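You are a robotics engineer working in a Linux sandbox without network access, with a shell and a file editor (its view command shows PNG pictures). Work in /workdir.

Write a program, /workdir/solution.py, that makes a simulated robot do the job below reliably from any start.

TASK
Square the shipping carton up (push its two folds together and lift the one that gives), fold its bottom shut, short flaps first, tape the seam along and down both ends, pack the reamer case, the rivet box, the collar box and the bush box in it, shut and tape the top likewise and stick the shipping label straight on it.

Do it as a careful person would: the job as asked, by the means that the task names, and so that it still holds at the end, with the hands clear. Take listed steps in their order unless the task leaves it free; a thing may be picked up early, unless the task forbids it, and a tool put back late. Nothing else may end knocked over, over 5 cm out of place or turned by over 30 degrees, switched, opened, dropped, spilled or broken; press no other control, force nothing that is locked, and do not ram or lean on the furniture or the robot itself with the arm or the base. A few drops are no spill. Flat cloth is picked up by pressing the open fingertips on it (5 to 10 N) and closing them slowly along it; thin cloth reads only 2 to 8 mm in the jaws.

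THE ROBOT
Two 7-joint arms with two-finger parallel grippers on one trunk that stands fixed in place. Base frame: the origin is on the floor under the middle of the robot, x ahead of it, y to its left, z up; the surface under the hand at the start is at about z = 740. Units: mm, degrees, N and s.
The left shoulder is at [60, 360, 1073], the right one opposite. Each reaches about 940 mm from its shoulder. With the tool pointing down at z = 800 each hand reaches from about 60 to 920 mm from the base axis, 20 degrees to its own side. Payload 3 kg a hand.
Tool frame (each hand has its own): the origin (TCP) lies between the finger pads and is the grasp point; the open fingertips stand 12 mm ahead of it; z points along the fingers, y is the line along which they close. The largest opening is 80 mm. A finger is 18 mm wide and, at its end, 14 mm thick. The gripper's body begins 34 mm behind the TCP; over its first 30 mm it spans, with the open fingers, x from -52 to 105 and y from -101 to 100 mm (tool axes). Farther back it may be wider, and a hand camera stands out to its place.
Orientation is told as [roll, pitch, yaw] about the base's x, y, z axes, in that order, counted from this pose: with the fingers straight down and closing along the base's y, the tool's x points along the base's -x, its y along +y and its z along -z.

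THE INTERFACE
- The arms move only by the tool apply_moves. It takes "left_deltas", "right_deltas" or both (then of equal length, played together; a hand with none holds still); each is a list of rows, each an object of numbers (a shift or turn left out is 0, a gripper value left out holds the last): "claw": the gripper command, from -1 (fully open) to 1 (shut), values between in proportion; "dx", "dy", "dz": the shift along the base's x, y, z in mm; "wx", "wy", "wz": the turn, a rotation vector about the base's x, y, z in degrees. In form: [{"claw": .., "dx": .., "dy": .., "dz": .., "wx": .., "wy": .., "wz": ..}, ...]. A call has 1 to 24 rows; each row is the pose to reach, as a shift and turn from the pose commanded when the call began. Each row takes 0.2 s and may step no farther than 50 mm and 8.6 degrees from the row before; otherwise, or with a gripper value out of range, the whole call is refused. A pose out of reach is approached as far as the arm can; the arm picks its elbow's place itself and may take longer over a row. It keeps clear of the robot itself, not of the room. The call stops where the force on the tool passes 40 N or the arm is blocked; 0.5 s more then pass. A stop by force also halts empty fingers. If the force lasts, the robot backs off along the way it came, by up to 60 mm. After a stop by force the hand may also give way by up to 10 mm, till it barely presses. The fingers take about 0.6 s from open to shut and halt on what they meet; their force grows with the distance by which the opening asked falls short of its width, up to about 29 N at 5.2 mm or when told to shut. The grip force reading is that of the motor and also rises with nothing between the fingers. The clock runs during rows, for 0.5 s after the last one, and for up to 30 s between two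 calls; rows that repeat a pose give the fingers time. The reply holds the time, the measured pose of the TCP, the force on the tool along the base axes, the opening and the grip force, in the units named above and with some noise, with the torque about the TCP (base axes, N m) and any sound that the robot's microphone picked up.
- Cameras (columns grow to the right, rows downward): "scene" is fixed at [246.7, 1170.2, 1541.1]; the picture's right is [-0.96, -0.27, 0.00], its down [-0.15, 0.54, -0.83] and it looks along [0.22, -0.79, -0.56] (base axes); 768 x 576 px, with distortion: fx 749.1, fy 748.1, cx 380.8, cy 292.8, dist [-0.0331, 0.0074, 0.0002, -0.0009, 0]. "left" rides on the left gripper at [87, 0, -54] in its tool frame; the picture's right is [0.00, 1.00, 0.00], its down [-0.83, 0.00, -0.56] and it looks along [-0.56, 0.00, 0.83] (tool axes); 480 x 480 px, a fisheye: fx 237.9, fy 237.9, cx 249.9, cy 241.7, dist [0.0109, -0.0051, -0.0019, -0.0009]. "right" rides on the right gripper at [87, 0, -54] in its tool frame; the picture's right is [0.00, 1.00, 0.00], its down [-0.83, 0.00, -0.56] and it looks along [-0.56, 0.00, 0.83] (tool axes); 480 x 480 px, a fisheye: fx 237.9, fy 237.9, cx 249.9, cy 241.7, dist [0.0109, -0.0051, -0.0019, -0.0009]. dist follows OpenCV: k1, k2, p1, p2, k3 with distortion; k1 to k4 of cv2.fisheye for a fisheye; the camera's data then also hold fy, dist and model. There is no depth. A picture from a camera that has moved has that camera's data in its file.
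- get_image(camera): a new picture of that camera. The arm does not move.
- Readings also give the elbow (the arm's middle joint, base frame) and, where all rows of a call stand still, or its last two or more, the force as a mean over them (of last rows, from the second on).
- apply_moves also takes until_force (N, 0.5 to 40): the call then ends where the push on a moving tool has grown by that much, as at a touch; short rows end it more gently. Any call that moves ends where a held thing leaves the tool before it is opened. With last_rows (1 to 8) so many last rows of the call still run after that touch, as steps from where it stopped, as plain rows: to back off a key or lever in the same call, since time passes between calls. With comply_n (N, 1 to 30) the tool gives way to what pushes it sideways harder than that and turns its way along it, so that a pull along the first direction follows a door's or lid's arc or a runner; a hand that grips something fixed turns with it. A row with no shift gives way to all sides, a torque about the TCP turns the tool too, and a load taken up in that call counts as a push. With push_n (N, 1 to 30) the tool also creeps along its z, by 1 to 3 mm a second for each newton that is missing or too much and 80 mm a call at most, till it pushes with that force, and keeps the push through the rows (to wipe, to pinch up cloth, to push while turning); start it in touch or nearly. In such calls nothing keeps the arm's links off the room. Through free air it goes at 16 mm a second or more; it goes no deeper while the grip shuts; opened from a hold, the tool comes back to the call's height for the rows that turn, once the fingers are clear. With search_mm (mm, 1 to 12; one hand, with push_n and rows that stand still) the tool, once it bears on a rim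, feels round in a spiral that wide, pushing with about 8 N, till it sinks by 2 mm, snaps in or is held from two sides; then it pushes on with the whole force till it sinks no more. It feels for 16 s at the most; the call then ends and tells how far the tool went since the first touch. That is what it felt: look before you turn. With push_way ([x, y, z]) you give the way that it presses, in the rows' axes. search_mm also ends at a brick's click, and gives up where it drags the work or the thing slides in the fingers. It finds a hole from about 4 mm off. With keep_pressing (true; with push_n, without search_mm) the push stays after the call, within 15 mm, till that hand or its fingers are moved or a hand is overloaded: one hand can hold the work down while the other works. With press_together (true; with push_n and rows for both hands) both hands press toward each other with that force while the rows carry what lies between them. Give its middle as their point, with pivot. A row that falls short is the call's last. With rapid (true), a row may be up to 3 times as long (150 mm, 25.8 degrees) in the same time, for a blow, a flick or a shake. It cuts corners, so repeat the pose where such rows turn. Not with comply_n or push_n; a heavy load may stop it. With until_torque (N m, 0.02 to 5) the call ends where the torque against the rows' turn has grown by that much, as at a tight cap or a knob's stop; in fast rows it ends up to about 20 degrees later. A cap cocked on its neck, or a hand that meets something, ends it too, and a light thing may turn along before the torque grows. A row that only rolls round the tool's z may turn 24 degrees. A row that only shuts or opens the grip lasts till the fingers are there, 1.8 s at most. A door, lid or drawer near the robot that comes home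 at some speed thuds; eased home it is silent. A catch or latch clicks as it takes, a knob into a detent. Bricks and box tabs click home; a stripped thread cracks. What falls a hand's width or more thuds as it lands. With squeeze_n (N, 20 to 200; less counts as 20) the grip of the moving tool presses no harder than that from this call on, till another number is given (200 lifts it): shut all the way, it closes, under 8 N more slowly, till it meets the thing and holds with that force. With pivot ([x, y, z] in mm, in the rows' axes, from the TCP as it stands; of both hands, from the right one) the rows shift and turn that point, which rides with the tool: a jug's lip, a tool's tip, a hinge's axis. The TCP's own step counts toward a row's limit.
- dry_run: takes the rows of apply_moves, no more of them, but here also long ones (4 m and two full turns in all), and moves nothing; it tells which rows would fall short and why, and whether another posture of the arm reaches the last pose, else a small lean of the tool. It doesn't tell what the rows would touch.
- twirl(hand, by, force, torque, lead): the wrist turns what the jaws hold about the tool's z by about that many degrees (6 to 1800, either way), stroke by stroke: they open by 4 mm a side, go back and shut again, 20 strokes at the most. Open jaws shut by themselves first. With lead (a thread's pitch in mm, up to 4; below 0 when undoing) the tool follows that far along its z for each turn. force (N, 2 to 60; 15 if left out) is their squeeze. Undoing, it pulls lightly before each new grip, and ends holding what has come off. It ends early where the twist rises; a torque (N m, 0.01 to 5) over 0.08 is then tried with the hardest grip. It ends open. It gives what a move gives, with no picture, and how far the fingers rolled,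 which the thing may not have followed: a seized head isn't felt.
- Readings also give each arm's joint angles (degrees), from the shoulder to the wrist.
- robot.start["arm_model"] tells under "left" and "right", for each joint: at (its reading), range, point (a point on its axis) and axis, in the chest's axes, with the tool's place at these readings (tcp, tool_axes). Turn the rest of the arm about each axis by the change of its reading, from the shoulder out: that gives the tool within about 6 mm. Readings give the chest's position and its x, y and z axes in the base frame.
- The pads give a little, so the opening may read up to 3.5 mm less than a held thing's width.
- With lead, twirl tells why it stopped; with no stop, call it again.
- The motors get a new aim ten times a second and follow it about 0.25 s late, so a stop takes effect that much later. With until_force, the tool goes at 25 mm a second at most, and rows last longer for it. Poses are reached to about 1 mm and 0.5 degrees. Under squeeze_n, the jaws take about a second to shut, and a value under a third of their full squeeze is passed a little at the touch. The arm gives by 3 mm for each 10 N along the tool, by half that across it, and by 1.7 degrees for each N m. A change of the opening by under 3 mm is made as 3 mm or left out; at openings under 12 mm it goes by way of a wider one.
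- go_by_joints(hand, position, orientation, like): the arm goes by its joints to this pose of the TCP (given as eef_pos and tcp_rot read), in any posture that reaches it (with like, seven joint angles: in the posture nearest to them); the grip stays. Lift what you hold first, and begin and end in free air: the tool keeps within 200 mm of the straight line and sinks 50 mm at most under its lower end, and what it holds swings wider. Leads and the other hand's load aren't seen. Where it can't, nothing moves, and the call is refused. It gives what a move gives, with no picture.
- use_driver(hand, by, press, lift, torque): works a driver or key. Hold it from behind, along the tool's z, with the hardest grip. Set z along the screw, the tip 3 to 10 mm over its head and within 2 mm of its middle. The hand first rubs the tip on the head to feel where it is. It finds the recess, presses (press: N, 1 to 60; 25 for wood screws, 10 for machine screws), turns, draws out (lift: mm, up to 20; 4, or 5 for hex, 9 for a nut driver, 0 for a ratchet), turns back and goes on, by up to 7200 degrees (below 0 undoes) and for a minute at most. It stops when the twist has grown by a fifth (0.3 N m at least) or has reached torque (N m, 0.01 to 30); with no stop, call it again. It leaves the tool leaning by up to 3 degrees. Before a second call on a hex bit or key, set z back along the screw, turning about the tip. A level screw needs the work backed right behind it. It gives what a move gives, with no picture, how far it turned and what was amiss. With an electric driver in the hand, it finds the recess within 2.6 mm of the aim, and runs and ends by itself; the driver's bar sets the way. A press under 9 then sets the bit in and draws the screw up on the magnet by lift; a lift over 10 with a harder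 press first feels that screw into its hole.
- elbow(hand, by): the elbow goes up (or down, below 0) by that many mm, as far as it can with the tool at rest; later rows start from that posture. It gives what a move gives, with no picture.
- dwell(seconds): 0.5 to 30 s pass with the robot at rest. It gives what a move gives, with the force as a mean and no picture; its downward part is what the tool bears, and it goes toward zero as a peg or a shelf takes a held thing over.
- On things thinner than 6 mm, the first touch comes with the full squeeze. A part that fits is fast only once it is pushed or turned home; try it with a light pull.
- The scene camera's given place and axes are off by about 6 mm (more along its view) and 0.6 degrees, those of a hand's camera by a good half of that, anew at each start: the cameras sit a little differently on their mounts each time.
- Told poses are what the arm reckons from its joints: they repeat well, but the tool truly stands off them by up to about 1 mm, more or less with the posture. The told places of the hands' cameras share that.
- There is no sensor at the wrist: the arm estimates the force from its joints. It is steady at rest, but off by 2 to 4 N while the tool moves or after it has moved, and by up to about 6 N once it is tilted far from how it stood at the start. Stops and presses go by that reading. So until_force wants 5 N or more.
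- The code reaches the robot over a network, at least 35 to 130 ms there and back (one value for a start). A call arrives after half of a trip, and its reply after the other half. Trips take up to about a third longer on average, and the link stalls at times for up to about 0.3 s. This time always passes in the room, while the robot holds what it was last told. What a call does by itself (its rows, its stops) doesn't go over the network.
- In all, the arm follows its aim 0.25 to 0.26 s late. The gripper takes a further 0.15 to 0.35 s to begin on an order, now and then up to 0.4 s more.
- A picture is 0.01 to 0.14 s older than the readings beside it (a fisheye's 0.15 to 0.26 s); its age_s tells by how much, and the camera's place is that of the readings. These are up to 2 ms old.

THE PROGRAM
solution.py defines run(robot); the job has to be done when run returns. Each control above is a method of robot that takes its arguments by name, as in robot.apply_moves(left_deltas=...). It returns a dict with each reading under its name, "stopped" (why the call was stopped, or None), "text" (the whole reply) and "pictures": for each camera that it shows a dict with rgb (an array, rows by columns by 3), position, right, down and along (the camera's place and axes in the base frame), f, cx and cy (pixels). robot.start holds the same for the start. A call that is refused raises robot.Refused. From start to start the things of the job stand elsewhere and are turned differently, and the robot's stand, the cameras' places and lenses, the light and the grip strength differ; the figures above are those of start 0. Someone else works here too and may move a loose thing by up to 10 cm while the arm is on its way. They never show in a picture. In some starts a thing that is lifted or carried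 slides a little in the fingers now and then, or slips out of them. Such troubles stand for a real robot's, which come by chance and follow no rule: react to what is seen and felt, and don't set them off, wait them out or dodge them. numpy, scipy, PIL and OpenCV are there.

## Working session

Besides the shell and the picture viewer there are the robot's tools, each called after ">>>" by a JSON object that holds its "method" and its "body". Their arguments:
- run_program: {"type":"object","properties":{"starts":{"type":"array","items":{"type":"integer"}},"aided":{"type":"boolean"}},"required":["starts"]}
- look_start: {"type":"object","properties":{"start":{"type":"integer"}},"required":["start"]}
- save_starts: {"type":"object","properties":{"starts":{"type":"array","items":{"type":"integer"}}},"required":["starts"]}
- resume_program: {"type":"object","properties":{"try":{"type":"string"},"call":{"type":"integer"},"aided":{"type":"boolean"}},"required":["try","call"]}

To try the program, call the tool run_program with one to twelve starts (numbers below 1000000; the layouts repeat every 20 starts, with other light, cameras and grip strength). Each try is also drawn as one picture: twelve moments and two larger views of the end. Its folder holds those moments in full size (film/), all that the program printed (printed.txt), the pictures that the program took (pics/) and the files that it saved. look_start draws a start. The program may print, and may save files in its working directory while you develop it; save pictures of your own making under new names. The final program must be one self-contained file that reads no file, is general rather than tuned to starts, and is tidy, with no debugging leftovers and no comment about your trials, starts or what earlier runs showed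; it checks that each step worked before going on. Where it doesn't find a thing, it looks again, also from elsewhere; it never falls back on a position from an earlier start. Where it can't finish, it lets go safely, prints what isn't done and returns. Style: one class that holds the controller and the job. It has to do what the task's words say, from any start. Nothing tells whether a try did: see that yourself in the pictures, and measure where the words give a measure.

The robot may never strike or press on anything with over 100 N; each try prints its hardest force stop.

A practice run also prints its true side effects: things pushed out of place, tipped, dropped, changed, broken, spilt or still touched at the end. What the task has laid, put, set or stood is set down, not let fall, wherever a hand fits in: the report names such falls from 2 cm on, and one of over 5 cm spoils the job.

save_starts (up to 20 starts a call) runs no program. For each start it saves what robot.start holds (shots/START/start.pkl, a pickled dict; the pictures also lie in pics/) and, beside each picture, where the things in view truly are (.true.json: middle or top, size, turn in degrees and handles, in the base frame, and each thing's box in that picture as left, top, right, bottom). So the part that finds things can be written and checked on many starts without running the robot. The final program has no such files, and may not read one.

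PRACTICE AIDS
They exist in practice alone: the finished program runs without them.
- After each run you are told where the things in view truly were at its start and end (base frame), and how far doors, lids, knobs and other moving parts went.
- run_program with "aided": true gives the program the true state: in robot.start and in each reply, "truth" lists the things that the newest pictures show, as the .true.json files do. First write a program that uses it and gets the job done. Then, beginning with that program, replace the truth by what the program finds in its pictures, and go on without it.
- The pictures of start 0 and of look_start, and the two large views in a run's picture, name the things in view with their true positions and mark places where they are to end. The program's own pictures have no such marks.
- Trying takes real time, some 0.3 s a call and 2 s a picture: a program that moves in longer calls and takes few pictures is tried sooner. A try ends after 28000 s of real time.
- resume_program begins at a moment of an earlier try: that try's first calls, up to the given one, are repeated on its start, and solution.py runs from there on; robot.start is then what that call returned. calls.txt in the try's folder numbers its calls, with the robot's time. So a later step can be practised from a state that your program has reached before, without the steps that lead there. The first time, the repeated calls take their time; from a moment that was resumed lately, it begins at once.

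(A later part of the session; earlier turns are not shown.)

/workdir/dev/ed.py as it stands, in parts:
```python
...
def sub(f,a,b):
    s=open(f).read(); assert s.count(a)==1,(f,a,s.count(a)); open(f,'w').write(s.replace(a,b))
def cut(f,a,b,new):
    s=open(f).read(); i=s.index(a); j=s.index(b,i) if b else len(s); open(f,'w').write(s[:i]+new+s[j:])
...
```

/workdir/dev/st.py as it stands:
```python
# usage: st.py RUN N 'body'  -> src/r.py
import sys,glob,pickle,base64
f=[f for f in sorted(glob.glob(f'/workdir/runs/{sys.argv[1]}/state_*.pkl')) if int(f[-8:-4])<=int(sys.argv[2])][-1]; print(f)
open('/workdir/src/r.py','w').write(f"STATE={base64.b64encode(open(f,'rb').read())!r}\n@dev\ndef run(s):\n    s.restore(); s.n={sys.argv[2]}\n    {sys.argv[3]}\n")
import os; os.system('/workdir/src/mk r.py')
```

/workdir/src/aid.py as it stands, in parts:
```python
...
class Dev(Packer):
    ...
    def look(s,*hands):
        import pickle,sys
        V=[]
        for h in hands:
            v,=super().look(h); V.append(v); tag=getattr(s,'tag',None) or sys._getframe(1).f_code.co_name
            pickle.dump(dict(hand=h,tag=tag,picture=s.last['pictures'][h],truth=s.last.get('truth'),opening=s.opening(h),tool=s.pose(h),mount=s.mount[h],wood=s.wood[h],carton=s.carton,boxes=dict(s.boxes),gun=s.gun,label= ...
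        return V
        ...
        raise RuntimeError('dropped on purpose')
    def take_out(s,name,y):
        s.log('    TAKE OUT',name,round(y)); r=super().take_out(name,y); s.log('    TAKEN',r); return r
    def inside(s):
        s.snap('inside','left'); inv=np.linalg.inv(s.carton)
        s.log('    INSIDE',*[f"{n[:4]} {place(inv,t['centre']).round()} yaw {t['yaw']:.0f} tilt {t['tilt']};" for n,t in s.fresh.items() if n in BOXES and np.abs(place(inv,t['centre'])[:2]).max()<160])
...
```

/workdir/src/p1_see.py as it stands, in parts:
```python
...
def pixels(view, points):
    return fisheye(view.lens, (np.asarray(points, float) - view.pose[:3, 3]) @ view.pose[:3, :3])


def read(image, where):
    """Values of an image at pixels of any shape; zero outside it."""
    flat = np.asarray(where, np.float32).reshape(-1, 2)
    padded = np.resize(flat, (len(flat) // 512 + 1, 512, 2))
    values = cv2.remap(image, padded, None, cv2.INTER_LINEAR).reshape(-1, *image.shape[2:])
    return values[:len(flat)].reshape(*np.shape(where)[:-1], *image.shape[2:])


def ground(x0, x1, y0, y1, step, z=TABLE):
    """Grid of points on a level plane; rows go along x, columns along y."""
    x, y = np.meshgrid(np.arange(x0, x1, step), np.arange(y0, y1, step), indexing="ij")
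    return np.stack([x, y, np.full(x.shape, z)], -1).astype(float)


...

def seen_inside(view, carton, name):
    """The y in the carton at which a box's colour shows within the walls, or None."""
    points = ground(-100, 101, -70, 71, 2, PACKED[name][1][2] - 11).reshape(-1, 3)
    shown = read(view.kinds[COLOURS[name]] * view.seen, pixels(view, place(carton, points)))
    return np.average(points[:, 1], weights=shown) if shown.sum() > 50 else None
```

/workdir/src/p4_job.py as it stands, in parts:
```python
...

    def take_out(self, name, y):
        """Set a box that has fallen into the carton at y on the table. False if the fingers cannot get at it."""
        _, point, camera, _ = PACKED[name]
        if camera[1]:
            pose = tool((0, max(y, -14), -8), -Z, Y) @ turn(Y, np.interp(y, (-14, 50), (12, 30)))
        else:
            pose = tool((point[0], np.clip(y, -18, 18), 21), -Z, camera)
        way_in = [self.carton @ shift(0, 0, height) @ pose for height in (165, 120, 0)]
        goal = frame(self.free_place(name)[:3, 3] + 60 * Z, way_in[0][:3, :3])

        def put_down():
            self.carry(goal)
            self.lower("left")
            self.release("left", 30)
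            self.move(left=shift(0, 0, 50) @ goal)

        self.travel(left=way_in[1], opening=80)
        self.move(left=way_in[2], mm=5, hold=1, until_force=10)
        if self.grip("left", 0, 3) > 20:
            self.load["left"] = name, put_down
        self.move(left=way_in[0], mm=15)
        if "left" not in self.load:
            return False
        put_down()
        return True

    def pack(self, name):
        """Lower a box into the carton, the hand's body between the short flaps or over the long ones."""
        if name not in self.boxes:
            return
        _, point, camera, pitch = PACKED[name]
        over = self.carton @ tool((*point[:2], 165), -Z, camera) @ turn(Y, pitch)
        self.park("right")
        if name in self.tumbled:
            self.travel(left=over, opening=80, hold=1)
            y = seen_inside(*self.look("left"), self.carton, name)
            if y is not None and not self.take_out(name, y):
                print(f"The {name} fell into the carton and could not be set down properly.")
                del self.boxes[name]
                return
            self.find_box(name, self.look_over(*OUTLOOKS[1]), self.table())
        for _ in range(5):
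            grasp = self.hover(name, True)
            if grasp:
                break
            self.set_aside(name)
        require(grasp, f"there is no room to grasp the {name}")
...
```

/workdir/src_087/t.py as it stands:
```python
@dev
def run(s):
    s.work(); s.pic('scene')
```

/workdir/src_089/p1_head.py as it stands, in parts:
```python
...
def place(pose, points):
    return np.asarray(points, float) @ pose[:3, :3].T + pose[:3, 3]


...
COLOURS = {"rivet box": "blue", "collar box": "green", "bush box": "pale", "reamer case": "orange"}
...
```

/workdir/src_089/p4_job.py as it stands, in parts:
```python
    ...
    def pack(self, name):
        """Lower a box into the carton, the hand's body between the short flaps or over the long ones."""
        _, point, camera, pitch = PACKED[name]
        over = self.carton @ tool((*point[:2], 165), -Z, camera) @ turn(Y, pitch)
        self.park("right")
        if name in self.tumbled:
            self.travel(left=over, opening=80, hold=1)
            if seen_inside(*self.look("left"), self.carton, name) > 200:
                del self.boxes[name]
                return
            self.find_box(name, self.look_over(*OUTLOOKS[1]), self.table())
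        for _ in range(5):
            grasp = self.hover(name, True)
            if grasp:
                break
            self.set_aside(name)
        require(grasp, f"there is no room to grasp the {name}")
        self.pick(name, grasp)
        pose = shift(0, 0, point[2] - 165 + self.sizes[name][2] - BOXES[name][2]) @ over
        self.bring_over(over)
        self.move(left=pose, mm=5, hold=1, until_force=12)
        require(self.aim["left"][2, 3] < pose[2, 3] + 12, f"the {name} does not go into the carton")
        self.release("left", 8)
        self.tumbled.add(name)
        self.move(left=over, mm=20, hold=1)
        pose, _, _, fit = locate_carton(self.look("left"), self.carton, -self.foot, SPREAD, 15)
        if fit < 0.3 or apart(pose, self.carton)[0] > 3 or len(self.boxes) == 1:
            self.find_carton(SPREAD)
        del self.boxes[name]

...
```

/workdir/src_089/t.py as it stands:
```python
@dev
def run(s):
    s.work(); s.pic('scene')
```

```bash
cd /workdir; grep "STEP\|MISHAP\|INSIDE\|TAKE\|take_out\|put_down\|lower\|SEEN" runs/094_start213/log.txt | sed 's/M\[[^]]*\]//; s/Q\[[^]]*\]//' | cut -c1-150
```

```text
STEP ('bush box',) #226
    SEEN bush box [456.5 464.5 774. ] 0.0 fit [0.87] err [1.5 1.5] 0.0 tilt 0
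    SEEN collar box [561.7 449.  776. ] 0.0 fit nb moved 0 err [1.7 1. ] 0.0 tilt 0
    INSIDE bush [ -1.  52. -25.] yaw -1 tilt 90;
MISHAP dropped on purpose 
    TAKE OUT bush box 54
#259 t=546.5 take_out L [ 511  104 1010] [  2  28 -82] F[-1 -2 -2]  o80  
#260 t=547.9 take_out L [511 107 905] [  0  30 -91] F[0 0 1]  o80  
#261 t=553.3 take_out L [511 106 785] [  0  30 -91] F[-2  1  2]  o80  
#262 t=554.1 take_out L [511 106 785] [  0  30 -91] F[-2  1  2]  o80  
#263 t=555.9 take_out L [511 106 785] [  0  30 -91] F[-2  1  1]  o61g37  
#264 t=558.6 take_out L [511 106 950] [  0  30 -91] F[-2  1 -3]  o61g37  
#265 t=562.2 put_down L [456 464 834] [  0  30 -91] F[ 0 -1 -2]  o61g37  
#266 t=565.4 lower L [457 463 780] [  0  30 -91] F[-2 -1 -3]  o60g36  stopped in row 13 (left hand): the force on the tool changed by as much as was a
#267 t=566.9 put_down L [457 463 780] [  0  30 -91] F[-3  0  0]  o80  
#268 t=568.1 put_down L [457 463 885] [  0  30 -91] F[ 0 -2 -1]  o80  
    TAKEN True
    SEEN bush box [460.1 465.  785. ] 0.0 fit [0.34, 0.33, 0.33, 0.53] err [2.1 4. ] 1.0 tilt 90
    SEEN bush box [459.6 462.  785. ] 0.0 fit [0.88] err [1.6 1. ] 1.0 tilt 90
    SEEN collar box [561.7 448.5 776. ] 0.0 fit nb moved 0 err [1.7 0.5] 0.0 tilt 0
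STEP ('collar box',) #293
    SEEN collar box [562.2 448.5 776. ] 0.0 fit [0.81] err [2.2 0.5] 0.0 tilt 0
    SEEN rivet box [595.  362.3 776. ] 0.0 fit nb moved 1 err [2.  1.3] 0.0 tilt 0
    SEEN reamer case [712.5 464.5 764. ] 0.6 fit nb moved 1 err [2.5 1.5] 0.6 tilt 0
    INSIDE coll [-6. 34. 15.] yaw -9 tilt 3; bush [ -2.  27. -25.] yaw 178 tilt 90;
MISHAP dropped on purpose 
    TAKE OUT collar box 40
#327 t=680.8 take_out L [511  89 906] [  0  28 -91] F[ 1 -1  0]  o80  
#328 t=684.4 take_out L [511  89 839] [  0  27 -91] F[0 0 1]  o80  stopped in row 15 (left hand): the force on the tool changed by as much as was aske
#329 t=686.6 take_out L [512  88 841] [  0  27 -91] F[-1  0  7]  o0g28  
#330 t=688.8 take_out L [510  90 950] [  0  27 -91] F[-2  1 -4]  o0g28  
    TAKEN False
STEP ('reamer case',) #330
    SEEN reamer case [711.3 463.4 764. ] 0.0 fit [0.87] err [1.3 0.4] 0.0 tilt 0
    SEEN rivet box [595.  362.3 776. ] 0.0 fit nb moved 0 err [2.  1.3] 0.0 tilt 0
STEP ('rivet box',) #345
    SEEN rivet box [594.2 362.  776. ] 0.0 fit [0.96] err [1.2 1. ] 0.0 tilt 0
    INSIDE ream [  7. -28. -34.] yaw -1 tilt 0; rive [ 11. -45.  -4.] yaw -2 tilt 180; coll [-62.  37. -11.] yaw -9 tilt 90; bush [ -3.  28. -25.] yaw
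MISHAP dropped on purpose 
    TAKE OUT rivet box -42
#378 t=771.0 take_out L [518  34 935] [ 0  0 -1] F[-2  1  0]  o80  
#379 t=776.3 take_out L [518  34 830] [-1  0 -1] F[2 2 2]  o80  stopped in row 23 (left hand): the force on the tool changed by as much as was asked; 
#380 t=778.2 take_out L [518  34 830] [ 0  0 -1] F[1 1 2]  o0g25  
#381 t=780.8 take_out L [518  34 979] [ 1  0 -1] F[ 0  2 -1]  o0g26  
    TAKEN False
    INSIDE ream [  8. -31. -34.] yaw -1 tilt 0; rive [ 12. -48.  -4.] yaw -2 tilt 180; coll [-62.  34. -11.] yaw -9 tilt 90; bush [ -3.  25. -25.] yaw
```

```bash
cd /workdir; ls runs/086_start119 | grep -v "^v_" | tr '\n' ' '; grep -n -B3 -A3 "MISHAP" runs/086_start119/log.txt | cut -c1-220 | tail -22; cd dev; python3 st.py 086_start119 209 "s.tumbled.add('bush box'); s.inside(); s.let_go(); s.attempt(functools.partial(s.pack,'bush box')); s.inside(); s.pic('scene')"
```

```text
calls.txt film film.png log.txt pics printed.txt solution.py state_0000.pkl state_0009.pkl state_0051.pkl state_0055.pkl state_0081.pkl state_0092.pkl state_0099.pkl state_0116.pkl state_0165.pkl state_0167.pkl state_0178.pkl state_0191.pkl state_0199.pkl state_0209.pkl state_0228.pkl state_0242.pkl state_0256.pkl state_0273.pkl state_0291.pkl state_0339.pkl state_0341.pkl state_0369.pkl state_0381.pkl 57-#53 t=128.1 go_by_joints L [ 480  381 1060] [  0   0 -90] F[1 1 1] M[-0.23, 0.09, 0.04] o52 Q[  0 -21  -2 143  -1  58 -92] 
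58-#54 t=131.1 tip_over L [517 177 845] [  45  -35 -119] F[3 0 0] M[-0.04, 0.08, 0.12] o52 Q[  34   15  -19  144  120   45 -199] R [ 519 -130  846] [-44 -36 120] F[-2  0 -1] M[0.0, -0.14, 0.0] o52 Q[ 163  -21 -143  139  
59-#55 t=131.9 tip_over L [516 166 845] [  45  -35 -119] F[3 2 0] M[-0.28, 0.15, -0.17] o52 Q[  35   16  -18  144  121   44 -199] R [ 519 -130  846] [-44 -36 120] F[-1  0 -2] M[0.11, -0.16, 0.0] o52 Q[ 163  -21 -143  139
60:MISHAP a pose is out of reach 
61-#56 PIC scene Bb=0.0 Bt=0.0 Bw=88.1 carton [518.0, 21.0, 742.0] yaw -90.0 tilt 0 fbf=0.0 lbf=0.0 ltf=0.3 lw=91.9 rbf=0.2 rtf=0.1 rw=91.9
62-#59 t=133.2 let_go L [516 167 845] [  45  -35 -119] F[2 2 0] M[-0.3, 0.13, -0.15] o52 Q[  34   16  -18  144  121   44 -199] R [ 519 -130  846] [-44 -36 120] F[-1  0 -2] M[0.12, -0.15, 0.01] o52 Q[ 163  -21 -143  139  
63-#60 t=134.6 let_go L [516 167 845] [  45  -35 -119] F[2 2 0] M[-0.28, 0.14, -0.16] o72 Q[  34   16  -18  144  121   44 -199] 
--
212-#207 t=447.7 pick L [351 407 824] [ -10    0 -131] F[ 1  1 -2] M[-0.29, 0.07, -0.13] o60g29 Q[  -3   -4   -7  170  -22   22 -119] 
213-#208 t=453.1 pack L [472 155 988] [-2  3 26] F[ 2  1 -2] M[-0.38, 0.3, 0.02] o60g29 Q[-10 -10  35 141  12  48  43] 
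214-#209 t=456.0 pack L [520  54 960] [ 0  6 89] F[2 0 1] M[-0.2, 0.13, 0.11] o0g22 Q[ 16   8  17 128   4  42 119] stopped in row 9 (left hand): the held thing left the tool; the commanded pose is now the measured one he
215:MISHAP stopped in row 9 (left hand): the held thing left the tool 
216-#210 PIC scene Bb=90.0 Bt=-48.1 Bw=91.6 carton [524.0, 119.0, 792.0] yaw -1.0 tilt 89 fbf=88.9 ftf=-48.9 ltf=0.2 lw=88.4 rtf=0.1 rw=88.4
217-#213 t=457.4 let_go L [520  54 960] [ 0  6 89] F[1 0 1] M[-0.18, 0.05, 0.14] o0g22 Q[ 16   8  17 128   4  42 119] R [ 420 -540 1100] [0 0 0] F[-1  0  1] M[-0.07, -0.13, 0.0] o60 Q[-18 -27  -8 142  -4  65 -23] 
218-#214 t=458.9 let_go L [520  54 960] [ 0  6 89] F[1 0 1] M[-0.18, 0.05, 0.14] o20 Q[ 16   8  17 128   4  42 119] 
/workdir/runs/086_start119/state_0209.pkl
```

>>> {"method": "resume_program", "body": {"try": "086_start119", "call": 209, "aided": true}}

```text
start 119: the program ran to its end; ended at 786 s after 142 calls; force stops 1, the hardest at 43 N; side effects: none; picture: runs/095_start119/film.png
truly, at the start (base frame, mm): shipping carton middle [424.0, 18.0, 742.0], turned -74.0 degrees; reamer case middle [582.0, 239.0, 752.0], turned -124.0 degrees; shipping carton inside top [381.0, 6.0, 818.0], turned -74.0 degrees; rivet box middle [332.0, 197.0, 758.0], turned -38.0 degrees; collar box middle [526.0, 371.0, 758.0], turned -50.0 degrees; bush box middle [339.0, 395.0, 757.0], turned 139.0 degrees; shipping label middle [698.0, -368.0, 815.0], turned -98.0 degrees; shipping carton back top flap middle [550.0, -102.0, 751.0], turned to 0.0 degrees (shut 90.0, open 0.0); leaflet middle [800.0, 27.0, 873.0], turned -98.0 degrees; shipping carton back wall middle [464.0, -126.0, 751.0], turned to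 178.0 degrees (shut 90.0, open 0.0); shipping carton front top flap middle [509.0, 42.0, 742.0], turned to 0.0 degrees (shut 90.0, open 0.0); shipping carton left top flap middle [498.0, 70.0, 748.0], turned to 0.0 degrees (shut 90.0, open 0.0); label feeder middle [724.0, -372.0, 777.0], turned -98.0 degrees; shipping carton back bottom flap middle [379.0, -150.0, 751.0], turned to 0.0 degrees (shut 90.0, open 0.0); shipping carton left wall middle [416.0, 47.0, 748.0], turned to 2.0 degrees (shut 90.0, open 0.0); green tray middle [392.0, 653.0, 757.0], turned -90.0 degrees
truly, at the end (base frame, mm): shipping carton middle [539.0, 26.0, 849.0], turned -90.0 degrees; reamer case middle [629.0, 456.0, 752.0], turned 0.0 degrees; rivet box middle [332.0, 197.0, 758.0], turned -38.0 degrees; collar box middle [526.0, 371.0, 758.0], turned -50.0 degrees; bush box middle [342.0, 392.0, 757.0], turned 140.0 degrees; shipping label middle [698.0, -368.0, 815.0], turned -98.0 degrees; shipping carton right top flap middle [454.0, -55.0, 955.0], turned to 1.2 degrees (shut 90.0, open 0.0); shipping carton right wall middle [539.0, -54.0, 955.0], turned to 88.1 degrees (shut 90.0, open 0.0); shipping carton back top flap middle [451.0, -128.0, 848.0], turned to -0.2 degrees (shut 90.0, open 0.0); shipping carton back wall middle [540.0, -127.0, 848.0], turned to 91.9 degrees (shut 90.0, open 0.0); red tape gun middle [456.0, -398.0, 769.0], turned -5.0 degrees; shipping carton front bottom flap middle [590.0, -11.0, 847.0], turned to 90.2 degrees (shut 90.0, open 0.0); label feeder middle [724.0, -372.0, 777.0], turned -98.0 degrees; shipping carton front top flap middle [450.0, 25.0, 849.0], turned to 0.8 degrees (shut 90.0, open 0.0); shipping carton left top flap middle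 [454.0, -48.0, 742.0], turned to 0.4 degrees (shut 90.0, open 0.0); green tray middle [392.0, 653.0, 757.0], turned -90.0 degrees
truly, parts that move: shipping carton back top flap turns from 90 (shut) to 0 (open) degrees: 0 at the start, -1.1 to 2.2 on the way, -0.2 at the end; shipping carton back wall turns from 90 (shut) to 0 (open) degrees: 178 at the start, 45 to 178 on the way, 91.9 at the end; shipping carton front top flap turns from 90 (shut) to 0 (open) degrees: 0 at the start, -0.6 to 2 on the way, 0.8 at the end; shipping carton left top flap turns from 90 (shut) to 0 (open) degrees: 0 at the start, 0 to 0.4 on the way, 0.4 at the end; shipping carton back bottom flap turns from 90 (shut) to 0 (open) degrees: 0 at the start, -89.8 to 90.3 on the way, 90.1 at the end; shipping carton left wall turns from 90 (shut) to 0 (open) degrees: 2 at the start, 2 to 135 on the way, 88.1 at the end; shipping carton left bottom flap turns from 90 (shut) to 0 (open) degrees: 0 at the start, 0 to 101.6 on the way, 89.9 at the end; shipping carton front bottom flap turns from 90 (shut) to 0 (open) degrees: 0 at the start, -89.7 to 90.3 on the way, 90.2 at the end
Trouble: the bush box does not go into the carton
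Trouble: the carton cannot be found
Trouble: the carton cannot be found
Trouble: the carton cannot be found
Trouble: the carton cannot be found
Trouble: the carton cannot be found
```

```bash
cd /workdir; grep "STEP\|MISHAP\|INSIDE\|TAKE\|take_out\|put_down\|lower\|SEEN" runs/095_start119/log.txt | sed 's/M\[[^]]*\]//; s/Q\[[^]]*\]//' | cut -c1-150
```

```text
    INSIDE
MISHAP None NoneType: None
STEP ('bush box',) #222
    SEEN bush box [338.6 397.7 774. ] -39.7 fit [0.45] err [-0.4  2.7] 1.3 tilt 0
    SEEN bush box [340.1 394.4 774. ] -40.6 fit [0.79] err [ 1.1 -0.6] 0.4 tilt 0
MISHAP the bush box does not go into the carton 
MISHAP the carton cannot be found 
MISHAP the carton cannot be found 
MISHAP the carton cannot be found 
MISHAP the carton cannot be found 
MISHAP the carton cannot be found 
```

```bash
cd /workdir/dev; cp ../src/p4_job.py ../dev/p4_with_take_out.txt; python3 - <<'E'
from ed import *
cut(S,'def seen_inside(',None,'''def seen_inside(view, carton, name):
    """Area in square millimetres that shows a box's colour within the carton's walls."""
    points = place(carton, ground(-100, 101, -70, 71, 2, 20).reshape(-1, 3))
    return 4 * read(view.kinds[COLOURS[name]] * view.seen, pixels(view, points)).sum()
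''')
cut(P,'''    def take_out(self''','''    def pack(self, name):''','')
sub(P,'''            y = seen_inside(*self.look("left"), self.carton, name)
            if y is not None and not self.take_out(name, y):
                print(f"The {name} fell into the carton and could not be set down properly.")
''','''            if seen_inside(*self.look("left"), self.carton, name) > 200:
                print(f"Not done as asked: the {name} fell into the carton instead of being set down.")
''')
cut(A,"    def take_out(s,name,y):","    def inside(s):","")
E
cd /workdir/dev; python3 fuzz.py 5 | grep -v "^not run" | cut -c1-200 | tail -30; cd ../src; ./mk t.py; diff <(cat ../src_089/p[1-4]*.py) <(cat p[1-4]*.py) | grep -c "^[<>]"
```

```text
375 ['The carton is packed, taped and labelled.']
done 5 of 5 []
48
```

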